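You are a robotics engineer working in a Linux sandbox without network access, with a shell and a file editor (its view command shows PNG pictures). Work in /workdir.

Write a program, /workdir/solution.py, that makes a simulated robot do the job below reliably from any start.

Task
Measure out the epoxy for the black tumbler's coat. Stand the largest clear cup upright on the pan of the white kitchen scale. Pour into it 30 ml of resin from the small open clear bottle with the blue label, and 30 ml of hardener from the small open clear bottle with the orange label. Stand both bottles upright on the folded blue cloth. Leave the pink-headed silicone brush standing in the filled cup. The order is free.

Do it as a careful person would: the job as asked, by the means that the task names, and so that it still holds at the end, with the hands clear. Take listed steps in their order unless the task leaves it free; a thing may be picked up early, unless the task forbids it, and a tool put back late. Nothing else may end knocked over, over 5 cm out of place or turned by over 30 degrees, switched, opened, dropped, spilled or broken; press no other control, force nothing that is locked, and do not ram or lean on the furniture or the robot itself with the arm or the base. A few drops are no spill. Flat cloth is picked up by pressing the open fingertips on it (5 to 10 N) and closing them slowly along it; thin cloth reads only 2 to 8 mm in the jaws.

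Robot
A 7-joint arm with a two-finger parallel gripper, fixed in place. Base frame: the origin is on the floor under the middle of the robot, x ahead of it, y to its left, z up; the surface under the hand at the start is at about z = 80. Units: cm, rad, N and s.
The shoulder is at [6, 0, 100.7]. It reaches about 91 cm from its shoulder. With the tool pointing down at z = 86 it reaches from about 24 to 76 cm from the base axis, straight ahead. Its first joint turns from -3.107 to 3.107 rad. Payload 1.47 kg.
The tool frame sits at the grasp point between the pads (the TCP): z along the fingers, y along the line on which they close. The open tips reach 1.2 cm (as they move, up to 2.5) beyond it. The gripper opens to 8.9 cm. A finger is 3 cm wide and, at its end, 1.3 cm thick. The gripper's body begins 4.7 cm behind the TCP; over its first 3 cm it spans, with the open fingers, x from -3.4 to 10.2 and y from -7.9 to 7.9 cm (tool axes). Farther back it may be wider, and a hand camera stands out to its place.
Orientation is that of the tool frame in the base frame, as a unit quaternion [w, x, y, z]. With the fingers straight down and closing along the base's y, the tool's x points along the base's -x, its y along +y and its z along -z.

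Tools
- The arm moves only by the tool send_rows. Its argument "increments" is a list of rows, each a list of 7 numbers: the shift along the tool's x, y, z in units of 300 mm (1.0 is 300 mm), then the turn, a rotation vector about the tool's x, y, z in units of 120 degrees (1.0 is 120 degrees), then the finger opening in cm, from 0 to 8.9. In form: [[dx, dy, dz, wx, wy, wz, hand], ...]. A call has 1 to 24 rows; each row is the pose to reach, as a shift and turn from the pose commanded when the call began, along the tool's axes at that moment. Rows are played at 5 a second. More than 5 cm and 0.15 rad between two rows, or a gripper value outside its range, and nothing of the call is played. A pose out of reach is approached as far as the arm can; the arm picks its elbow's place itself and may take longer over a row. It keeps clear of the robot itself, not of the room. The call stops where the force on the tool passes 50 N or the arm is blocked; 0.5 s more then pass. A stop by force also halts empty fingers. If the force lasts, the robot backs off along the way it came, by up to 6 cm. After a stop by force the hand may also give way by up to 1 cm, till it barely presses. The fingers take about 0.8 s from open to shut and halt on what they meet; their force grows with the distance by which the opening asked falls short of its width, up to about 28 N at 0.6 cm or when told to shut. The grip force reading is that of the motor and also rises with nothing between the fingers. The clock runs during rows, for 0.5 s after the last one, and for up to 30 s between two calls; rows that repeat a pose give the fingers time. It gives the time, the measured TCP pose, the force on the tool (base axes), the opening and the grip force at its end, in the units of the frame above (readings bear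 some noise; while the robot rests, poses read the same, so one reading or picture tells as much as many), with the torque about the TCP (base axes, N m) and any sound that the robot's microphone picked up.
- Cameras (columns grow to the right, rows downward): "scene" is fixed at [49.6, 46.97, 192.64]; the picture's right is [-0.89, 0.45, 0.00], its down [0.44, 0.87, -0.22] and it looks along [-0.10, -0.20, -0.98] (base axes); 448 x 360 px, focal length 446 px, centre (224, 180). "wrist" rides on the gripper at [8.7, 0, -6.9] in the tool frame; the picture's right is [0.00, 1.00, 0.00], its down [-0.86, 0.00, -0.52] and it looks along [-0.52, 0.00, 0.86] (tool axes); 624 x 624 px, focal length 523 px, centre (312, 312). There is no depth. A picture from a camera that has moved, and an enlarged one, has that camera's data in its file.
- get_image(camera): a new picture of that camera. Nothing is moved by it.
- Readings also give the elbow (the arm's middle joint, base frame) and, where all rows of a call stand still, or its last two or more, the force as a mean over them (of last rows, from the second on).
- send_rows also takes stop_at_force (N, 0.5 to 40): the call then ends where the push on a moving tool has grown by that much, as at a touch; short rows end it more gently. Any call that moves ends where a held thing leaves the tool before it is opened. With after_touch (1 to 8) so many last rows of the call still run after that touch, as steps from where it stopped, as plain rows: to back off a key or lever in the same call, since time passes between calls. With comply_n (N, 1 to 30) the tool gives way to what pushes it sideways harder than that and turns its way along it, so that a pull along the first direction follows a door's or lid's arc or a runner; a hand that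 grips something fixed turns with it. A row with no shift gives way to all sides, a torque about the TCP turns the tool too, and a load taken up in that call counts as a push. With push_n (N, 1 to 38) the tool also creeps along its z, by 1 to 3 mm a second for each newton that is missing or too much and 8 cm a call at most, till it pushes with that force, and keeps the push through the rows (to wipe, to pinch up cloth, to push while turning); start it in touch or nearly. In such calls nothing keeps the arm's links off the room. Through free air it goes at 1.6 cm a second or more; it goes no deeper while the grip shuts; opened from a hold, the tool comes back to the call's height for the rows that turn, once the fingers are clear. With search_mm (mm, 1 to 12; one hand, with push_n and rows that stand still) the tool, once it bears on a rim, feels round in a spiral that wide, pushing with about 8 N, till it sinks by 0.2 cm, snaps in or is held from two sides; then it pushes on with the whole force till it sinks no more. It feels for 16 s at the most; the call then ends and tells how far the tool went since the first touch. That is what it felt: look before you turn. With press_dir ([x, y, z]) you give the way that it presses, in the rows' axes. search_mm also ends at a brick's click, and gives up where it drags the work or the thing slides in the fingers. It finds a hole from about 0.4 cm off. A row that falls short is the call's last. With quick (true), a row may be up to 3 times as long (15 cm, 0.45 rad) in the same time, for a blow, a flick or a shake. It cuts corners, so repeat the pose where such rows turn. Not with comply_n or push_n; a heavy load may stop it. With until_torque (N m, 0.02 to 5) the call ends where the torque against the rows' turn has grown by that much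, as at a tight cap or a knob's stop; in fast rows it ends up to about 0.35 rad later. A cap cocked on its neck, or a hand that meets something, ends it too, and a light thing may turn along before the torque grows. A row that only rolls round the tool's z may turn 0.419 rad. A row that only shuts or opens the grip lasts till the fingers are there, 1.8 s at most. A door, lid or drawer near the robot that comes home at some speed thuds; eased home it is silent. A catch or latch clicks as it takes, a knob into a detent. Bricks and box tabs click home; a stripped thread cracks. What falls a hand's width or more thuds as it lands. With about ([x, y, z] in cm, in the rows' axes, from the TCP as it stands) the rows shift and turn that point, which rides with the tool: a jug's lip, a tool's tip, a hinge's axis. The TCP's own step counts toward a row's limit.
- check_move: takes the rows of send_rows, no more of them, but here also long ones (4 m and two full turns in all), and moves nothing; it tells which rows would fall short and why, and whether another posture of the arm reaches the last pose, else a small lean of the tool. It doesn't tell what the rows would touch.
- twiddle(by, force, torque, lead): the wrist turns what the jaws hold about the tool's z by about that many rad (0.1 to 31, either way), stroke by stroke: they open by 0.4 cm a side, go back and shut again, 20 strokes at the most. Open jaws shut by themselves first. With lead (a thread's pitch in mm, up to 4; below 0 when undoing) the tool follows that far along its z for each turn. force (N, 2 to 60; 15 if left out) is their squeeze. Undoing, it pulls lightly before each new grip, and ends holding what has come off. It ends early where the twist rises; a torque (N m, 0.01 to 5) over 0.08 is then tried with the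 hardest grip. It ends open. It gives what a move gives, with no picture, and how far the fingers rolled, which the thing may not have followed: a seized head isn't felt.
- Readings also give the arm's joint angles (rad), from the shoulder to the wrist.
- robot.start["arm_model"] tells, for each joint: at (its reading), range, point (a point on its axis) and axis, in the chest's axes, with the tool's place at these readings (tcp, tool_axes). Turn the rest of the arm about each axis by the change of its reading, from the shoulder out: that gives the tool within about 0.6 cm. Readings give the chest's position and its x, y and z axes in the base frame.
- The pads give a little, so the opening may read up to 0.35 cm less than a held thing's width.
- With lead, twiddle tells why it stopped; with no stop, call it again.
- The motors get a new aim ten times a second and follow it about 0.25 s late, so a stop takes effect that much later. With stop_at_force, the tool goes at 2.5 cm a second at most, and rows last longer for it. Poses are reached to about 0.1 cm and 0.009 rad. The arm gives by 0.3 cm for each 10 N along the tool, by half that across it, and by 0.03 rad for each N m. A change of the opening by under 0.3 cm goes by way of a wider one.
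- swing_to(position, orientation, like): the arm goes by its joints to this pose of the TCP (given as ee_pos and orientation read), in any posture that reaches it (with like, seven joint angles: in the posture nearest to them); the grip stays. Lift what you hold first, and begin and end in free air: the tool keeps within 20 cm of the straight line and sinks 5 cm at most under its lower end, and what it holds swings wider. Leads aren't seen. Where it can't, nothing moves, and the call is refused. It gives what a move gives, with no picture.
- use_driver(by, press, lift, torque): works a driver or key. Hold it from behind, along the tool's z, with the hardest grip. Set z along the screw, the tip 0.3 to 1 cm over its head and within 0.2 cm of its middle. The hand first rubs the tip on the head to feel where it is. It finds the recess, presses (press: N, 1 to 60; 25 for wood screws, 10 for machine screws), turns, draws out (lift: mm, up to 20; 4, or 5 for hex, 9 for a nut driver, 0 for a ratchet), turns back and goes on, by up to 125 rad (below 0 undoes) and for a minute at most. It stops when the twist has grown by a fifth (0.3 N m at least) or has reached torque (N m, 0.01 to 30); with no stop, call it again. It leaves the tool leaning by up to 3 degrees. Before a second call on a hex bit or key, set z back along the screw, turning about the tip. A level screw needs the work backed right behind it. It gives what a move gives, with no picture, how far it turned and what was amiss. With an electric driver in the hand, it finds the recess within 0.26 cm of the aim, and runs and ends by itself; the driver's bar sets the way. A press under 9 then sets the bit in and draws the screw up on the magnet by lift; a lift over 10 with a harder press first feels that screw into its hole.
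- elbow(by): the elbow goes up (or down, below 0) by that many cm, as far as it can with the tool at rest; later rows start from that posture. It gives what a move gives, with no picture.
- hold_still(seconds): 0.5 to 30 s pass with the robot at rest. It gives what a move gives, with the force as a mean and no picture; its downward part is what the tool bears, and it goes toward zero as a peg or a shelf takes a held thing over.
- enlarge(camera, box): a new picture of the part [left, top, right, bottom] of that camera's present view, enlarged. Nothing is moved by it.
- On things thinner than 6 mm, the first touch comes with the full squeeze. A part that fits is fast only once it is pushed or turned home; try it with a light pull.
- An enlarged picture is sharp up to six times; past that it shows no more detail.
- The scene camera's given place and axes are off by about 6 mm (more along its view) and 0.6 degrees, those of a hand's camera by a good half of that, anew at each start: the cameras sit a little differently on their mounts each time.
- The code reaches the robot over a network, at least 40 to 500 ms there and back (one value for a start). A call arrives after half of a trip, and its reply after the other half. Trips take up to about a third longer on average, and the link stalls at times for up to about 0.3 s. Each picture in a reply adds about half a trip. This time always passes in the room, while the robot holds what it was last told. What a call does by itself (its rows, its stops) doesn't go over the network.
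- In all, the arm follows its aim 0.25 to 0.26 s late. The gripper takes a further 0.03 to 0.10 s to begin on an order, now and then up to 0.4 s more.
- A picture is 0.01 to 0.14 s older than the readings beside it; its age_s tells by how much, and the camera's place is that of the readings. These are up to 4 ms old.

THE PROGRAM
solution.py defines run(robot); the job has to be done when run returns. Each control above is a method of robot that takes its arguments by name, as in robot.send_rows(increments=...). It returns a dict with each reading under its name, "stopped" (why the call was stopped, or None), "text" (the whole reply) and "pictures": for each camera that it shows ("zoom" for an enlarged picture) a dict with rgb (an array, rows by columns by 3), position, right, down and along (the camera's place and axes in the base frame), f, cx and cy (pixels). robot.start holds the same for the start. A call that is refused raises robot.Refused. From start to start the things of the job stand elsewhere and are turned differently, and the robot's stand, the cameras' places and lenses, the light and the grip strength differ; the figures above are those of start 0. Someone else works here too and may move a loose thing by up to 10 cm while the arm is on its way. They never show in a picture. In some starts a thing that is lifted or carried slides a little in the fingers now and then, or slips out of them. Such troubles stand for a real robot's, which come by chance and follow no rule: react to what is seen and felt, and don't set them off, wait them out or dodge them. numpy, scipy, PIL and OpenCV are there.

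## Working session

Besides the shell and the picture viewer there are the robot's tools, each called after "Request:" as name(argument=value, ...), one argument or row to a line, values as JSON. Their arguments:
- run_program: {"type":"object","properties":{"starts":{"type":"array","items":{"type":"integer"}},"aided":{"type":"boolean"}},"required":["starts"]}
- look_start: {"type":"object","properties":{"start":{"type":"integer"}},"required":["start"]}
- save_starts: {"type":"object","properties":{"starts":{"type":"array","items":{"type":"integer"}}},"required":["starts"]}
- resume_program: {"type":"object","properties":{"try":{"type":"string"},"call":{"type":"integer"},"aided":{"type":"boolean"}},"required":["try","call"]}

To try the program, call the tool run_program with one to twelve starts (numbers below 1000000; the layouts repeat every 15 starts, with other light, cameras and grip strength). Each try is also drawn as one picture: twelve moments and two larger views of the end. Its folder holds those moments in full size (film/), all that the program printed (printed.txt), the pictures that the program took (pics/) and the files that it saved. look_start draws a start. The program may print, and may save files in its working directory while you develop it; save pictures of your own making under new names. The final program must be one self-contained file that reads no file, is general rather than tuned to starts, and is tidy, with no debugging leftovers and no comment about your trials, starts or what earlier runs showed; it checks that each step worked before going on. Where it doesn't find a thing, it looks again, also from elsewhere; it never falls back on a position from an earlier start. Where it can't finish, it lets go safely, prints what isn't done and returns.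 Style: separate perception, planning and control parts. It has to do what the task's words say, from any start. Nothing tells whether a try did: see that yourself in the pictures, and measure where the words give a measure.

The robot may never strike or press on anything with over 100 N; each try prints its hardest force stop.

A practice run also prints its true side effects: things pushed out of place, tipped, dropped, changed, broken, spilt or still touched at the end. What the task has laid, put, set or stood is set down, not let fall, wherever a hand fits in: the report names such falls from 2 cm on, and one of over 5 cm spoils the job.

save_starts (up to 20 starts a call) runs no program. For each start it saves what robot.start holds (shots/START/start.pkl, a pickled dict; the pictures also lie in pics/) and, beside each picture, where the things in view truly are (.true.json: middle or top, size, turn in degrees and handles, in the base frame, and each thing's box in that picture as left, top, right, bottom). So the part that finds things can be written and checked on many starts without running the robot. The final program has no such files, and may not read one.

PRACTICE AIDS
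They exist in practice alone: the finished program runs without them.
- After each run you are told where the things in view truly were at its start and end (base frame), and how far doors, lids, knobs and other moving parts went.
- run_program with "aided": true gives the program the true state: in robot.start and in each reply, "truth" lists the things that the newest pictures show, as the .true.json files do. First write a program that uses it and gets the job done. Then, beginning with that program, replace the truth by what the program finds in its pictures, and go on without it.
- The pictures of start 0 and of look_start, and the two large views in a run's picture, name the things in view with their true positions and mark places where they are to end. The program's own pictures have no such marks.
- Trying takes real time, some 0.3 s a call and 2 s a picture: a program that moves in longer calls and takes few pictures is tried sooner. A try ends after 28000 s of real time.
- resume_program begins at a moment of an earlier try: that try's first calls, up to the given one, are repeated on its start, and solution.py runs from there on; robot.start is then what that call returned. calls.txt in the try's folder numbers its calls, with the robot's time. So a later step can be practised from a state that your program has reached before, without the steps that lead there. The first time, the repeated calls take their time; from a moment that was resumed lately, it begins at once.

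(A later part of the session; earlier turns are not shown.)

Request:
run_program(
  starts=[306,1,4,9,14,12],
  aided=true,
)

```text
start 306: the program ran to its end; ended at 254 s after 188 calls; force stops 0; side effects: none; picture: runs/045_start306/film.png
truly, at the start (base frame, cm): large mixing cup middle [60.3, 16.1, 84.5], turned -69.0 degrees; kitchen scale pan top [43.0, 28.9, 81.8], turned -45.0 degrees; fast resin bottle middle [22.0, 35.5, 86.9], turned 171.0 degrees; folded cleaning cloth middle [11.2, 50.0, 81.0], turned -42.0 degrees; fast hardener bottle middle [72.1, 7.2, 86.9], turned -75.0 degrees; silicone brush middle [60.6, -4.4, 80.5], turned -45.0 degrees; big cup top [60.3, 16.1, 80.4], turned -69.0 degrees
truly, at the end (base frame, cm): large mixing cup middle [42.9, 29.1, 86.3], turned -42.0 degrees; kitchen scale pan top [43.0, 28.9, 81.8], turned -45.0 degrees; fast resin bottle middle [22.0, 35.5, 86.9], turned 171.0 degrees; folded cleaning cloth middle [11.2, 50.0, 81.0], turned -42.0 degrees; fast hardener bottle middle [72.1, 7.2, 86.9], turned -75.0 degrees; silicone brush middle [43.6, 27.2, 88.9], turned 30.0 degrees; big cup top [42.9, 29.1, 82.2], turned -42.0 degrees; kitchen scale middle [41.7, 27.6, 80.9], turned -45.0 degrees; kitchen scale tare button middle [39.5, 17.6, 81.9], slid to -0.0 (shut 0.0, open 0.2); mixing cup middle [38.5, 55.5, 83.3], turned -48.0 degrees; turner switch middle [56.2, 56.8, 94.1], turned to -12.0 degrees (shut -12.0, open 12.0); drive socket middle [59.9, 53.3, 89.6], turned to 0.0 degrees (shut 0.0, open 360.0); cup turner middle [64.7, 48.3, 86.9], turned -45.0 degrees; turner arm middle [71.0, 42.1, 89.6], turned 135.0 degrees; mixing cup middle [33.2, 62.2, 83.3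], turned -63.0 degrees
truly, parts that move: turner switch turns from -12 (shut) to 12 (open) degrees: -12 at the start, -12 to -12 on the way, -12 at the end; drive socket turns from 0 (shut) to 360 (open) degrees: 0 at the start, 0 to 0 on the way, 0 at the end; kitchen scale tare button slides from 0 (shut) to 2 (open) mm: -0 at the start, -0 to -0 on the way, -0 at the end
find the things True
Setback: the cup has been moved
stand the cup on the scale True
0 took with pitch 35 depth 0.43 laid at [62.57 11.05 80.  ] turned 12
1 Setback the brush does not jut out over an edge
2 took with pitch 72 depth -0.04 laid at [61.79 10.59 80.  ] turned 29
stand the brush in the cup True pitch 72

start 1: the program ran to its end; ended at 233 s after 165 calls; force stops 0; side effects: none; picture: runs/045_start1/film.png
truly, at the start (base frame, cm): large mixing cup middle [70.4, 16.4, 84.5], turned -97.0 degrees; kitchen scale pan top [46.5, 32.4, 81.8], turned -45.0 degrees; fast resin bottle middle [28.5, 35.9, 86.9], turned -128.0 degrees; folded cleaning cloth middle [18.0, 56.1, 81.0], turned -158.0 degrees; fast hardener bottle middle [56.5, 12.2, 86.9], turned -133.0 degrees; silicone brush middle [64.1, -0.8, 80.5], turned -45.0 degrees; big cup top [70.4, 16.4, 80.4], turned -97.0 degrees; kitchen scale middle [45.3, 31.1, 80.9], turned -45.0 degrees; kitchen scale tare button middle [43.1, 21.1, 81.9], slid to -0.0 (shut 0.0, open 0.2); mixing cup middle [42.1, 59.0, 83.3], turned -49.0 degrees; mixing cup middle [36.8, 65.8, 83.3], turned -63.0 degrees
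truly, at the end (base frame, cm): large mixing cup middle [46.5, 32.9, 86.3], turned -65.0 degrees; kitchen scale pan top [46.5, 32.4, 81.8], turned -45.0 degrees; fast resin bottle middle [28.5, 35.9, 86.9], turned -128.0 degrees; folded cleaning cloth middle [18.0, 56.1, 81.0], turned -158.0 degrees; fast hardener bottle middle [56.5, 12.2, 86.9], turned -133.0 degrees; silicone brush middle [47.1, 30.9, 89.1], turned 12.0 degrees; big cup top [46.5, 32.9, 82.2], turned -65.0 degrees; kitchen scale middle [45.3, 31.1, 80.9], turned -45.0 degrees; kitchen scale tare button middle [43.1, 21.1, 81.9], slid to -0.0 (shut 0.0, open 0.2); mixing cup middle [42.1, 59.0, 83.3], turned -49.0 degrees; turner switch middle [59.8, 60.4, 94.1], turned to -12.0 degrees (shut -12.0, open 12.0); drive socket middle [63.4, 56.8, 89.6], turned to 0.0 degrees (shut 0.0, open 360.0); cup turner middle [68.3, 51.8, 86.9], turned -45.0 degrees; turner arm middle [74.6, 45.6, 89.6], turned 135.0 degrees; mixing cup middle [36.8, 65.8, 83.3], turned -63.0 degrees
truly, parts that move: kitchen scale tare button slides from 0 (shut) to 2 (open) mm: -0 at the start, -0 to -0 on the way, -0 at the end; turner switch turns from -12 (shut) to 12 (open) degrees: -12 at the start, -12 to -12 on the way, -12 at the end; drive socket turns from 0 (shut) to 360 (open) degrees: 0 at the start, 0 to 0 on the way, 0 at the end
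find the things True
stand the cup on the scale True
0 took with pitch 35 depth 1.04 laid at [76.38  5.72 80.  ] turned -8
1 Setback the brush does not jut out over an edge
2 Setback stopped in row 2: the held thing left the tool; the commanded pose is now the measured one
stand the brush in the cup True pitch 72

start 4: the program ran to its end; ended at 1381 s after 565 calls; force stops 0; side effects: big cup tipped; picture: runs/045_start4/film.png
truly, at the start (base frame, cm): large mixing cup middle [80.3, 16.7, 84.5], turned 25.0 degrees; kitchen scale pan top [46.5, 39.5, 81.8], turned -45.0 degrees; fast resin bottle middle [30.5, 47.9, 86.9], turned 94.0 degrees; folded cleaning cloth middle [18.1, 61.5, 81.0], turned 142.0 degrees; fast hardener bottle middle [58.6, 25.8, 86.9], turned -71.0 degrees; silicone brush middle [64.1, 6.2, 80.5], turned -45.0 degrees; big cup top [80.3, 16.7, 80.4], turned 25.0 degrees; kitchen scale tare button middle [43.1, 28.2, 81.9], slid to -0.0 (shut 0.0, open 0.2); kitchen scale middle [45.2, 38.2, 80.9], turned -45.0 degrees
truly, at the end (base frame, cm): large mixing cup middle [88.5, 4.0, 83.8], turned 35.0 degrees; kitchen scale pan top [46.5, 39.5, 81.8], turned -45.0 degrees; fast resin bottle middle [30.5, 47.9, 86.9], turned 94.0 degrees; folded cleaning cloth middle [18.1, 61.5, 81.0], turned 142.0 degrees; fast hardener bottle middle [58.6, 25.8, 86.9], turned -71.0 degrees; silicone brush middle [72.7, 4.9, 80.5], turned -61.0 degrees; big cup top [86.1, 7.4, 83.4], turned 35.0 degrees; kitchen scale tare button middle [43.1, 28.2, 81.9], slid to -0.0 (shut 0.0, open 0.2); kitchen scale middle [45.2, 38.2, 80.9], turned -45.0 degrees; mixing cup middle [42.0, 66.1, 83.3], turned -48.0 degrees
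truly, parts that move: kitchen scale tare button slides from 0 (shut) to 2 (open) mm: -0 at the start, -0 to -0 on the way, -0 at the end; turner switch turns from -12 (shut) to 12 (open) degrees: -12 at the start, -12 to -12 on the way, -12 at the end; drive socket turns from 0 (shut) to 360 (open) degrees: 0 at the start, 0 to 0 on the way, 0 at the end
find the things True
Setback: the cup is not in the fingers
Setback: the arm fell short of its aim
Setback: the arm finds no way with the cup
Setback: the arm finds no way with the cup
Setback: the arm finds no way with the cup
Setback: the arm finds no way with the cup
Setback: the arm finds no way with the cup
Setback: the arm finds no way with the cup
stand the cup on the scale False
0 took with pitch 35 depth 1.02 laid at [67.02 16.92 80.  ] turned 11
1 Setback the brush does not jut out over an edge
2 took with pitch 72 depth -0.03 laid at [73.88 14.41 80.  ] turned -9
Setback: the arm finds no way with the brush
Setback: the arm finds no way with the brush
Setback: the brush is not where it was
Setback: the arm finds no way with the brush
Setback: the arm finds no way with the brush
Setback: the brush has turned in the fingers
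Setback: the arm finds no way with the brush
Setback: the arm finds no way with the brush
stand the brush in the cup False pitch 72

start 9: the program ran to its end; ended at 231 s after 172 calls; force stops 0; side effects: none; picture: runs/045_start9/film.png
truly, at the start (base frame, cm): large mixing cup middle [72.0, 24.6, 84.5], turned 41.0 degrees; kitchen scale pan top [50.0, 35.9, 81.8], turned -45.0 degrees; fast resin bottle middle [37.6, 43.7, 86.9], turned -15.0 degrees; folded cleaning cloth middle [18.1, 56.4, 81.0], turned 48.0 degrees; fast hardener bottle middle [62.2, 27.5, 86.9], turned 57.0 degrees; silicone brush middle [67.7, 2.7, 80.5], turned -45.0 degrees; big cup top [72.0, 24.6, 80.4], turned 41.0 degrees; kitchen scale tare button middle [46.6, 24.7, 81.9], slid to -0.0 (shut 0.0, open 0.2); kitchen scale middle [48.8, 34.7, 80.9], turned -45.0 degrees
truly, at the end (base frame, cm): large mixing cup middle [50.2, 36.0, 86.3], turned 41.0 degrees; kitchen scale pan top [50.0, 35.9, 81.8], turned -45.0 degrees; fast resin bottle middle [37.6, 43.7, 86.9], turned -15.0 degrees; folded cleaning cloth middle [18.1, 56.4, 81.0], turned 48.0 degrees; fast hardener bottle middle [62.2, 27.5, 86.9], turned 57.0 degrees; silicone brush middle [50.8, 34.0, 89.1], turned 35.0 degrees; big cup top [50.2, 36.0, 82.2], turned 41.0 degrees; kitchen scale tare button middle [46.6, 24.7, 81.9], slid to -0.0 (shut 0.0, open 0.2); kitchen scale middle [48.8, 34.7, 80.9], turned -45.0 degrees; mixing cup middle [45.6, 62.6, 83.3], turned -48.0 degrees; turner switch middle [63.3, 63.9, 94.1], turned to -12.0 degrees (shut -12.0, open 12.0); drive socket middle [66.9, 60.4, 89.6], turned to 0.0 degrees (shut 0.0, open 360.0); cup turner middle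 [71.8, 55.4, 86.9], turned -45.0 degrees; turner arm middle [78.1, 49.2, 89.6], turned 135.0 degrees; mixing cup middle [40.3, 69.3, 83.3], turned -63.0 degrees
truly, parts that move: kitchen scale tare button slides from 0 (shut) to 2 (open) mm: -0 at the start, -0 to -0 on the way, -0 at the end; turner switch turns from -12 (shut) to 12 (open) degrees: -12 at the start, -12 to -12 on the way, -12 at the end; drive socket turns from 0 (shut) to 360 (open) degrees: 0 at the start, 0 to 0 on the way, 0 at the end
find the things True
stand the cup on the scale True
0 took with pitch 35 depth 0.95 laid at [80.16  9.84 80.  ] turned -7
1 Setback the brush does not jut out over an edge
2 took with pitch 72 depth -0.05 laid at [84.54  8.85 80.  ] turned -10
stand the brush in the cup True pitch 72

start 14: the program ran to its end; ended at 288 s after 188 calls; force stops 0; side effects: none; picture: runs/045_start14/film.png
truly, at the start (base frame, cm): large mixing cup middle [61.0, 25.3, 84.5], turned -171.0 degrees; kitchen scale pan top [39.4, 39.5, 81.8], turned -45.0 degrees; fast resin bottle middle [25.3, 46.8, 86.9], turned 177.0 degrees; folded cleaning cloth middle [11.4, 62.1, 81.0], turned -14.0 degrees; fast hardener bottle middle [49.9, 17.3, 86.9], turned -97.0 degrees; silicone brush middle [57.1, 6.2, 80.5], turned -45.0 degrees; big cup top [61.0, 25.3, 80.4], turned -171.0 degrees
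truly, at the end (base frame, cm): large mixing cup middle [39.6, 39.4, 86.3], turned -135.0 degrees; kitchen scale pan top [39.4, 39.5, 81.8], turned -45.0 degrees; fast resin bottle middle [25.3, 46.8, 86.9], turned 177.0 degrees; folded cleaning cloth middle [11.4, 62.1, 81.0], turned -14.0 degrees; fast hardener bottle middle [49.9, 17.3, 86.9], turned -97.0 degrees; silicone brush middle [37.7, 40.0, 88.9], turned -106.0 degrees; big cup top [39.6, 39.4, 82.2], turned -135.0 degrees; kitchen scale tare button middle [36.0, 28.2, 81.9], slid to -0.0 (shut 0.0, open 0.2); kitchen scale middle [38.2, 38.2, 80.9], turned -45.0 degrees; turner switch middle [52.7, 67.4, 94.1], turned to -12.0 degrees (shut -12.0, open 12.0); mixing cup middle [35.0, 66.1, 83.3], turned -48.0 degrees; drive socket middle [56.3, 63.9, 89.6], turned to 0.0 degrees (shut 0.0, open 360.0); cup turner middle [61.2, 58.9, 86.9], turned -45.0 degrees; turner arm middle [67.5, 52.7, 89.6], turned 135.0 degrees; mixing cup middle [29.7, 72.8, 83.3], turned -63.0 degrees
truly, parts that move: turner switch turns from -12 (shut) to 12 (open) degrees: -12 at the start, -12 to -12 on the way, -12 at the end; kitchen scale tare button slides from 0 (shut) to 2 (open) mm: -0 at the start, -0 to -0 on the way, -0 at the end; drive socket turns from 0 (shut) to 360 (open) degrees: 0 at the start, 0 to 0 on the way, 0 at the end
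find the things True
stand the cup on the scale True
0 took with pitch 35 depth 0.48 laid at [66.6  11.88 80.  ] turned 23
1 Setback the brush does not jut out over an edge
2 took with pitch 72 depth -0.01 laid at [71.35  3.31 80.  ] turned -52
Setback: the brush is not where it was
stand the brush in the cup True pitch 72

start 12: the program ran to its end; ended at 302 s after 194 calls; force stops 0; side effects: none; picture: runs/045_start12/film.png
truly, at the start (base frame, cm): large mixing cup middle [47.9, 24.3, 84.5], turned 130.0 degrees; kitchen scale pan top [35.9, 35.9, 81.8], turned -45.0 degrees; fast resin bottle middle [18.7, 41.2, 86.9], turned -176.0 degrees; folded cleaning cloth middle [8.1, 57.1, 81.0], turned -61.0 degrees; fast hardener bottle middle [50.0, 9.8, 86.9], turned 143.0 degrees; silicone brush middle [53.5, 2.7, 80.5], turned -45.0 degrees; big cup top [47.9, 24.3, 80.4], turned 130.0 degrees; kitchen scale middle [34.6, 34.7, 80.9], turned -45.0 degrees; turner switch middle [49.2, 63.9, 94.1], turned to -12.0 degrees (shut -12.0, open 12.0); kitchen scale tare button middle [32.4, 24.7, 81.9], slid to -0.0 (shut 0.0, open 0.2); drive socket middle [52.8, 60.4, 89.6], turned to 0.0 degrees (shut 0.0, open 360.0); mixing cup middle [31.4, 62.6, 83.3], turned -48.0 degrees; cup turner middle [57.7, 55.4, 86.9], turned -45.0 degrees; turner arm middle [64.0, 49.2, 89.6], turned 135.0 degrees; mixing cup middle [26.1, 69.3, 83.3], turned -63.0 degrees; black tumbler middle [71.8, 41.4, 89.5], turned 135.0 degrees
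truly, at the end (base frame, cm): large mixing cup middle [35.9, 36.8, 86.3], turned 151.0 degrees; kitchen scale pan top [35.9, 35.9, 81.8], turned -45.0 degrees; fast resin bottle middle [18.7, 41.2, 86.9], turned -176.0 degrees; folded cleaning cloth middle [8.1, 57.1, 81.0], turned -61.0 degrees; fast hardener bottle middle [50.0, 9.8, 86.9], turned 143.0 degrees; silicone brush middle [34.1, 37.9, 89.0], turned 64.0 degrees; big cup top [35.9, 36.8, 82.2], turned 151.0 degrees; kitchen scale middle [34.6, 34.7, 80.9], turned -45.0 degrees; kitchen scale tare button middle [32.4, 24.7, 81.9], slid to -0.0 (shut 0.0, open 0.2); turner switch middle [49.2, 63.9, 94.1], turned to -12.0 degrees (shut -12.0, open 12.0); mixing cup middle [31.4, 62.6, 83.3], turned -48.0 degrees; drive socket middle [52.8, 60.4, 89.6], turned to 0.0 degrees (shut 0.0, open 360.0); cup turner middle [57.7, 55.4, 86.9], turned -45.0 degrees; turner arm middle [64.0, 49.2, 89.6], turned 135.0 degrees; mixing cup middle [26.1, 69.3, 83.3], turned -63.0 degrees
truly, parts that move: turner switch turns from -12 (shut) to 12 (open) degrees: -12 at the start, -12 to -12 on the way, -12 at the end; kitchen scale tare button slides from 0 (shut) to 2 (open) mm: -0 at the start, -0 to -0 on the way, -0 at the end; drive socket turns from 0 (shut) to 360 (open) degrees: 0 at the start, 0 to 0 on the way, 0 at the end
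find the things True
stand the cup on the scale True
0 took with pitch 35 depth 0.84 laid at [65.09  4.93 80.  ] turned -7
1 Setback the brush does not jut out over an edge
2 took with pitch 72 depth -0.03 laid at [64.95 12.44 80.  ] turned 19
stand the brush in the cup True pitch 72
```

```bash
cd /workdir; ls; ls runs | tail -20; md5sum solution.py dev/final_a.py; wc -l dev/src/*.py
```

```text
dev
pics
runs
shots
solution.py
start0
view
042_start417
042_start418
043_start12
043_start205
043_start3
043_start306
043_start418
043_start9
044_start1
044_start14
044_start200
044_start306
044_start4
044_start7
045_start1
045_start12
045_start14
045_start306
045_start4
045_start9
cc7287dc01aa7048c84202a8cf5962c1  solution.py
ab644a080dee0064dfa3461bb6f8d81f  dev/final_a.py
   66 dev/src/0_head.py
  345 dev/src/1_perception.py
  215 dev/src/2_reading.py
  316 dev/src/3_planning.py
  130 dev/src/4_control.py
  458 dev/src/5_job.py
 1530 total
```

```bash
cd /workdir; cat runs/045_start4/log.txt | cut -c1-220 | head -150; ls runs/045_start4 runs/045_start4/pics | head -80
```

```text
> make_safe
> search
  #1 swing n=0 t=3.6 p=[10.54, 51.85, 118.0] o=8.89 F=[-0.5, -0.9, 1.0] q=[ 1.44 -0.3   0.04  2.    0.02  0.81 -0.01]   ELB 130.43
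  #2 image wrist
    saw resin [30.39 47.71 80.  ] s=0.56 err=0.22 | cloth [17.73 61.2  82.  ] s=0.99 err=0.47  2.5s
  #3 swing n=0 t=9.1 p=[34.26, 43.61, 118.01] o=8.89 F=[0.1, -0.2, 0.4] q=[ 0.97 -0.3   0.02  2.    0.01  0.81 -0.01]   ELB 130.09
  #4 image wrist
    saw resin [30.12 47.93 80.  ] s=1.00 err=0.38 | scale [46.32 39.32 81.8 ] s=0.93 err=0.25 | cloth [19.05 60.13 82.  ] s=0.82 err=1.66  3.1s
  #5 swing n=0 t=15.2 p=[51.39, 25.3, 117.96] o=8.89 F=[0.2, 0.8, -0.1] q=[ 0.49 -0.3   0.01  2.    0.01  0.81 -0.  ]   ELB 130.54
  #6 image wrist
    saw scale [46.2  39.73 81.8 ] s=0.93 err=0.38 | cup [80.27 16.73 80.  ] s=0.64 err=0.04 | brush [69.37 11.72 80.  ] s=0.22 err=0.21 | hardener [58.52 25.94 80.  ] s=0.90 err=0.16  2.6s
  #7 swing n=0 t=20.9 p=[58.0, 1.05, 118.03] o=8.89 F=[0.1, -1.0, -0.2] q=[ 0.02 -0.3   0.    2.   -0.01  0.81  0.01]   ELB 130.19
  #8 image wrist
    saw cup [80.54 16.96 80.  ] s=0.89 err=0.35 | brush [69.55 12.03 80.  ] s=0.30 err=0.35  2.6s
> calibrate
  #9 swing n=0 t=26.8 p=[36.7, 30.38, 106.09] o=8.89 F=[0.4, 0.3, -0.1] q=[-0.06 -0.73  0.69  2.44  0.72  0.85 -0.53]   ELB 125.18
  #10 elbow n=0 t=28.2 p=[36.76, 30.31, 106.08] o=8.89 F=[-0.1, 1.0, 0.8] q=[ 0.34 -0.59  0.38  2.47  0.37  0.71 -0.27]   SHORT row 1 ELB 127.62
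  #11 image wrist
    saw scale [46.48 39.55 81.8 ] s=0.91 err=0.05  1.8s
  #12 swing_to REFUSED it found no way there; nothing moved
  #13 send_ n=11 t=35.1 p=[32.88, 33.16, 104.03] o=8.89 F=[-1.1, -0.6, -0.4] q=[-0.16 -0.55  1.1   2.15 -0.04  1.15  1.38]   ELB 127.06
  #14 elbow n=0 t=37.0 p=[32.93, 33.12, 104.09] o=8.89 F=[0.5, -0.2, 0.1] q=[ 0.8  -0.21  0.33  2.12 -0.5   1.26  1.75]   SHORT row 1 ELB 130.52
  #15 image wrist
    saw scale [46.76 39.58 81.8 ] s=0.92 err=0.27 (of ('scale',)) 0.4s
  #16 swing n=0 t=40.0 p=[24.13, 36.75, 121.99] o=8.89 F=[1.7, -0.2, 0.5] q=[ 0.48 -0.59  0.56  1.93  0.    1.27  0.61]   ELB 127.69
  #17 elbow n=0 t=41.5 p=[24.23, 36.77, 121.98] o=8.89 F=[0.3, 0.5, 1.1] q=[ 0.98 -0.47  0.24  1.92 -0.28  1.3   0.83]   SHORT row 1 ELB 129.09
  #18 image wrist
    saw scale [46.51 39.6  81.8 ] s=0.95 err=0.10 (of ('scale',)) 0.5s
  #19 swing_to REFUSED it found no way there; nothing moved
  #20 send_ n=7 t=44.8 p=[37.17, 26.6, 104.24] o=8.89 F=[-0.2, -0.5, 0.9] q=[ 1.01 -0.65 -0.27  2.58 -0.31  0.66  0.23]   ELB 127.06
  #21 image wrist
    saw scale [46.51 39.62 81.8 ] s=0.92 err=0.12 (of ('scale',)) 0.4s
  #22 swing n=0 t=47.8 p=[48.8, 9.45, 122.03] o=8.89 F=[0.7, -0.1, 0.5] q=[ 0.89 -0.5  -0.61  1.87  0.03  1.24 -0.64]   ELB 128.47
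  #23 elbow n=0 t=49.0 p=[48.82, 9.49, 121.99] o=8.89 F=[-0.9, -0.1, -0.2] q=[ 0.72 -0.45 -0.51  1.86  0.13  1.25 -0.71]   SHORT row 1 ELB 129.12
  #24 image wrist
    saw scale [46.18 39.86 81.8 ] s=0.94 err=0.48 (of ('scale',)) 0.5s
  #25 swing n=0 t=52.0 p=[44.78, 22.52, 103.99] o=8.89 F=[0.6, 0.3, -0.9] q=[ 1.09 -0.18 -0.77  2.06  0.44  1.23 -1.7 ]   ELB 130.14
  #26 elbow n=0 t=53.0 p=[44.77, 22.53, 104.03] o=8.89 F=[0.3, 0.1, 0.2] q=[ 1.09 -0.18 -0.77  2.06  0.44  1.23 -1.7 ]   SHORT row 1 ELB 130.03
  #27 image wrist
    saw scale [46.37 39.49 81.8 ] s=0.93 err=0.13 (of ('scale',)) 0.5s
MOUNT 5 (array([-0.03,  0.14,  0.64]), array([ 0.24,  0.37, -0.08]))
  #28 swing n=0 t=56.9 p=[17.76, 54.31, 112.01] o=8.89 F=[0.5, 0.1, 0.5] q=[ 1.31 -0.13  0.04  1.96  0.01  0.78 -0.01]   ELB 130.24
  #29 image wrist
    saw cloth [18.15 61.33 82.  ] s=0.97 err=0.18  1.9s
> make_safe
> make_safe
> cup_is_on_pan
  #30 swing n=0 t=62.2 p=[36.88, 30.08, 105.91] o=8.89 F=[-0.4, -0.1, 0.1] q=[-0.06 -0.73  0.69  2.45  0.72  0.84 -0.54]   ELB 125.11
  #31 elbow n=0 t=63.6 p=[36.86, 30.13, 105.94] o=8.89 F=[0.5, -0.7, -0.4] q=[ 0.35 -0.59  0.38  2.48  0.36  0.7  -0.27]   SHORT row 1 ELB 127.8
  #32 image wrist
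    saw scale [46.53 39.51 81.8 ] s=0.94 err=0.03  1.6s
< cup_is_on_pan False
> move_cup
  #33 swing n=0 t=68.0 p=[74.33, 15.53, 106.06] o=8.89 F=[-0.2, -0.1, 0.2] q=[-0.12  0.41  0.43  1.48 -0.26  0.75  0.15]   ELB 125.47
  #34 image wrist
    saw cup [80.41 16.66 80.  ] s=0.92 err=0.12 | brush [69.59 11.7  80.  ] s=0.28 err=0.02  1.7s
> choose cup
< choose (array([80.77, 12.74, 88.6 ]), 3, 0.0)
  #36 send_ n=3 t=72.4 p=[80.63, 12.61, 104.73] o=3.94 F=[0.8, -0.5, -0.4] q=[-0.07  0.78  0.41  0.89 -0.22  1.08  0.03]   ELB 118.01
> drift cup
  #37 image wrist
    saw cup [80.22 16.75 80.  ] s=0.82 err=0.10 (of ('cup',)) 0.7s
< drift [-0.19  0.1   0.  ]
  #38 send_ n=3 t=75.0 p=[81.0, 12.87, 95.7] o=3.94 F=[0.2, 1.0, -0.5] q=[-0.1   0.79  0.4   1.13 -0.22  0.83  0.04]   ELB 117.84
  #39 send_ n=1 t=76.0 p=[80.54, 12.88, 95.63] o=3.94 F=[0.5, 0.3, -0.4] q=[-0.11  0.77  0.41  1.17 -0.21  0.81  0.04]   ELB 118.33
> drift cup
  #40 image wrist
    saw cup [80.29 16.78 80.  ] s=0.85 err=0.08 (of ('cup',)) 0.4s
< drift [-0.12  0.12  0.  ]
  #41 send_ n=2 t=78.0 p=[80.54, 12.93, 92.85] o=3.94 F=[-0.2, 0.2, 1.3] q=[-0.11  0.79  0.39  1.22 -0.22  0.74  0.05]   ELB 117.81
> drift cup
  #42 image wrist
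    saw cup [80.32 16.73 80.  ] s=0.81 err=0.04 (of ('cup',)) 0.3s
< drift [-0.09  0.08  0.  ]
  #43 send_ n=3 t=80.1 p=[80.58, 12.74, 88.69] o=3.94 F=[0.4, 0.0, 0.4] q=[-0.11  0.84  0.38  1.26 -0.23  0.65  0.05]   ELB 116.76
  #44 send_ n=1 t=81.0 p=[80.66, 12.89, 88.53] o=3.94 F=[0.2, -0.4, 0.8] q=[-0.1   0.84  0.37  1.26 -0.24  0.66  0.05]   ELB 116.67
> take cup
  #45 send_ n=2 t=82.6 p=[80.66, 12.92, 88.58] o=0.98 F=[0.0, 0.0, 0.6] q=[-0.1   0.84  0.37  1.26 -0.24  0.66  0.05]   ELB 116.67
> lift
    TRUE large mixing cup [80.2 16.6 84.6] -> [80.1 16.6 86.4] 27.0 1
  #46 send_ n=2 t=83.7 p=[80.55, 12.92, 90.45] o=0.98 F=[0.4, 0.7, 0.1] q=[-0.1   0.81  0.37  1.24 -0.23  0.7   0.05]   ELB 117.24
    TRUE large mixing cup [80.1 16.6 86.5] -> [87.5  6.7 85.3] 36.0 84
  #48 send_ n=7 t=86.3 p=[80.57, 12.92, 105.05] o=0.0 F=[-0.1, -0.4, 0.3] q=[-0.04  0.78  0.38  0.86 -0.19  1.1   0.03]   ELB 117.82
> make_safe
    TRUE large mixing cup [87.5  6.7 85.3] -> [88.5  4.  83.8] 35.0 85
  #49 hold_ n=0 t=87.6 p=[80.57, 12.91, 105.06] o=0.0 F=[1.0, -0.1, 0.1] q=[-0.04  0.78  0.38  0.86 -0.19  1.1   0.03]   ELB 117.82
  #50 send_ n=2 t=89.1 p=[80.57, 12.91, 105.06] o=4.03 F=[0.0, -0.4, 0.4] q=[-0.04  0.78  0.38  0.86 -0.19  1.1   0.03]   ELB 117.82
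  #51 send_ n=4 t=90.5 p=[80.44, 12.75, 109.64] o=4.03 F=[0.0, 0.0, 0.3] q=[ 0.05  0.93  0.35  0.45 -0.2   1.35  0.  ]   SHORT row 3 (row 3: the arm is stretched; short by 0.6 cm and 0.0 rad) ELB 113.91
> make_safe
> cup_is_on_pan
  #52 swing n=0 t=93.7 p=[37.07, 30.12, 106.01] o=4.03 F=[0.8, 0.1, 0.1] q=[-0.06 -0.72  0.68  2.44  0.72  0.84 -0.53]   ELB 125.31
  #53 elbow n=0 t=95.1 p=[37.06, 30.13, 105.99] o=4.03 F=[-0.7, -1.2, -0.2] q=[ 0.35 -0.59  0.37  2.48  0.36  0.69 -0.27]   SHORT row 1 ELB 127.94
  #54 send_ n=2 t=96.8 p=[37.07, 30.12, 105.99] o=8.88 F=[0.3, 0.0, 0.4] q=[ 0.35 -0.59  0.37  2.48  0.37  0.69 -0.27]   ELB 127.94
  #55 image wrist
    saw scale [46.55 39.51 81.8 ] s=0.93 err=0.05  13.2s
< cup_is_on_pan False
> move_cup
  #56 swing n=0 t=113.0 p=[74.3, 15.3, 105.96] o=8.88 F=[0.6, 0.3, -0.4] q=[-0.13  0.41  0.43  1.48 -0.25  0.75  0.14]   ELB 125.6
  #57 image wrist
    saw brush [69.57 11.66 80.  ] s=0.28 err=0.02  10.7s
  #58 swing n=0 t=126.0 p=[74.32, 15.39, 118.07] o=8.88 F=[-0.1, 0.3, 0.8] q=[ 0.21  0.44  0.02  1.06 -0.01  1.1   0.01]   ELB 125.05
  #59 image wrist
    saw hardener [58.68 25.76 80.  ] s=0.90 err=0.09 | brush [69.65 11.67 80.  ] s=0.30 err=0.07  11.1s
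  #60 swing n=0 t=139.8 p=[75.03, 11.69, 107.97] o=8.88 F=[0.1, -0.6, 0.0] q=[-0.35  0.6   0.63  1.18  0.04  1.07 -0.81]   ELB 122.39
  #61 elbow n=0 t=141.1 p=[75.01, 11.7, 108.0] o=8.88 F=[-0.3, -0.8, 0.0] q=[-0.22  0.55  0.41  1.17  0.2   1.09 -0.89]   SHORT row 1 ELB 122.87
  #62 image wrist
    saw brush [69.55 11.67 80.  ] s=0.29 err=0.03  10.1s
  #63 swing n=0 t=154.8 p=[73.31, 18.99, 108.01] o=8.88 F=[-0.5, 0.2, 0.4] q=[ 0.83  0.6  -0.69  1.19 -0.    1.06  0.79]   ELB 122.85
  #64 elbow n=0 t=156.0 p=[73.33, 19.03, 107.99] o=8.88 F=[0.3, 1.4, -0.7] q=[ 0.74  0.57 -0.53  1.18 -0.11  1.07  0.84]   SHORT row 1 ELB 123.26
  #65 image wrist
    saw brush [69.59 11.66 80.  ] s=0.29 err=0.02  9.7s
> search
  #66 swing n=0 t=169.1 p=[10.6, 51.85, 117.95] o=8.88 F=[0.1, 0.1, 0.8] q=[ 1.43 -0.3   0.04  2.    0.02  0.81 -0.01]   ELB 130.2
  #67 image wrist
    saw resin [30.3  47.85 80.  ] s=0.62 err=0.20 | cloth [17.94 61.19 82.  ] s=0.97 err=0.35  11.8s
  #68 swing n=0 t=183.9 p=[34.21, 43.69, 118.01] o=8.88 F=[-0.1, -0.1, 0.3] q=[ 0.97 -0.3   0.02  2.    0.01  0.81 -0.01]   ELB 130.12
  #69 image wrist
    saw resin [30.42 47.87 80.  ] s=1.00 err=0.08 | scale [46.5  39.55 81.8 ] s=0.95 err=0.05  13.1s
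  #70 swing n=0 t=199.4 p=[51.37, 25.19, 118.05] o=8.88 F=[-0.2, -0.6, -0.6] q=[ 0.55 -0.3  -0.04  2.   -0.02  0.81  0.01]   ELB 130.21
  #71 image wrist
    saw scale [46.59 39.51 81.8 ] s=0.94 err=0.09 | hardener [58.58 25.81 80.  ] s=0.90 err=0.02 | brush [69.45 11.73 80.  ] s=0.22 err=0.14  12.8s
  #72 swing n=0 t=215.3 p=[58.0, 0.94, 118.02] o=8.88 F=[0.0, -0.3, 0.2] q=[ 0.03 -0.3  -0.01  2.    0.    0.82 -0.  ]   ELB 130.34
  #73 image wrist
    saw brush [69.55 11.65 80.  ] s=0.30 err=0.04  10.4s
  #74 swing n=0 t=227.9 p=[52.3, -23.59, 118.0] o=8.88 F=[0.1, 0.9, 0.6] q=[-0.46 -0.3  -0.01  2.   -0.    0.81  0.  ]   ELB 130.21
  #75 image wrist
    saw   9.9s
  #76 swing n=0 t=243.1 p=[-11.72, 48.93, 118.01] o=8.88 F=[-1.2, 0.1, 0.2] q=[ 1.85 -0.3   0.06  2.    0.02  0.81 -0.02]   ELB 130.58
  #77 image wrist
    saw   9.6s
  #78 swing n=0 t=255.5 p=[2.41, 41.89, 117.99] o=8.88 F=[-0.5, -0.1, 0.5] q=[ 1.05 -0.65  0.41  2.15  0.4   1.07 -0.32]   ELB 126.84
  #79 image wrist
    saw cloth [17.69 60.93 82.  ] s=0.97 err=0.70  11.1s
  #80 swing n=0 t=269.4 p=[19.64, 39.72, 118.04] o=8.88 F=[0.4, -0.6, 0.2] q=[ 0.69 -0.63  0.37  2.15  0.36  1.07 -0.28]   ELB 126.99
  #81 image wrist
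    saw resin [30.35 47.81 80.  ] s=1.00 err=0.17 | scale [46.46 39.52 81.8 ] s=0.95 err=0.04 | cloth [18.12 60.96 82.  ] s=0.98 err=0.54  12.5s
  #82 swing n=0 t=284.1 p=[36.63, 28.62, 117.98] o=8.88 F=[-0.3, 0.3, -0.6] q=[ 0.22 -0.63  0.36  2.15  0.34  1.06 -0.27]   ELB 126.98
  #83 image wrist
    saw resin [30.46 47.78 80.  ] s=1.00 err=0.13 | scale [46.54 39.5  81.8 ] s=0.94 err=0.04 | hardener [58.49 25.8  80.  ] s=0.92 err=0.11  11.3s
  #84 swing n=0 t=298.7 p=[46.56, 10.98, 118.0] o=8.88 F=[-0.2, 0.4, 0.1] q=[-0.28 -0.64  0.37  2.15  0.35  1.06 -0.28]   ELB 127.25
  #85 image wrist
    saw scale [46.61 39.48 81.8 ] s=0.94 err=0.11 | hardener [58.59 25.75 80.  ] s=1.00 err=0.05 | brush [69.51 11.69 80.  ] s=0.30 err=0.07  10.4s
  #86 swing n=0 t=311.4 p=[46.9, -9.44, 117.99] o=8.88 F=[-0.1, -0.2, 0.5] q=[ 0.26 -0.62 -0.33  2.16 -0.32  1.06  0.25]   ELB 127.38
  #87 image wrist
    saw brush [69.54 11.57 80.  ] s=0.30 err=0.12  9.9s
  #88 swing n=0 t=323.7 p=[69.04, -11.02, 118.07] o=8.88 F=[0.7, 0.1, -0.4] q=[-0.09  0.05 -0.09  1.69  0.01  0.67 -0.01]   ELB 129.92
  #89 image wrist
    saw cup [88.44  3.74 80.  ] s=0.79 err=0.26  9.8s
  #90 swing n=0 t=335.5 p=[67.81, 16.72, 118.04] o=8.88 F=[0.4, 0.2, -0.5] q=[ 0.14  0.05  0.13  1.69 -0.02  0.67  0.02]   ELB 129.87
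  #91 image wrist
runs/045_start4:
calls.txt
film
film.png
log.txt
pics
printed.txt
solution.py

runs/045_start4/pics:
000_scene.json
000_scene.png
000_wrist.json
000_wrist.png
002_wrist.json
002_wrist.png
005_wrist.json
005_wrist.png
008_wrist.json
008_wrist.png
011_wrist.json
011_wrist.png
015_wrist.json
015_wrist.png
020_wrist.json
020_wrist.png
024_wrist.json
024_wrist.png
027_wrist.json
027_wrist.png
031_wrist.json
031_wrist.png
035_wrist.json
035_wrist.png
037_wrist.json
037_wrist.png
041_wrist.json
041_wrist.png
044_wrist.json
044_wrist.png
047_wrist.json
047_wrist.png
051_wrist.json
051_wrist.png
053_wrist.json
053_wrist.png
069_wrist.json
069_wrist.png
072_wrist.json
072_wrist.png
075_wrist.json
075_wrist.png
079_wrist.json
079_wrist.png
083_wrist.json
083_wrist.png
086_wrist.json
086_wrist.png
089_wrist.json
089_wrist.png
092_wrist.json
092_wrist.png
095_wrist.json
095_wrist.png
098_wrist.json
098_wrist.png
101_wrist.json
101_wrist.png
103_wrist.json
103_wrist.png
106_wrist.json
106_wrist.png
109_wrist.json
109_wrist.png
111_wrist.json
111_wrist.png
114_wrist.json
114_wrist.png
116_wrist.json
116_wrist.png
```

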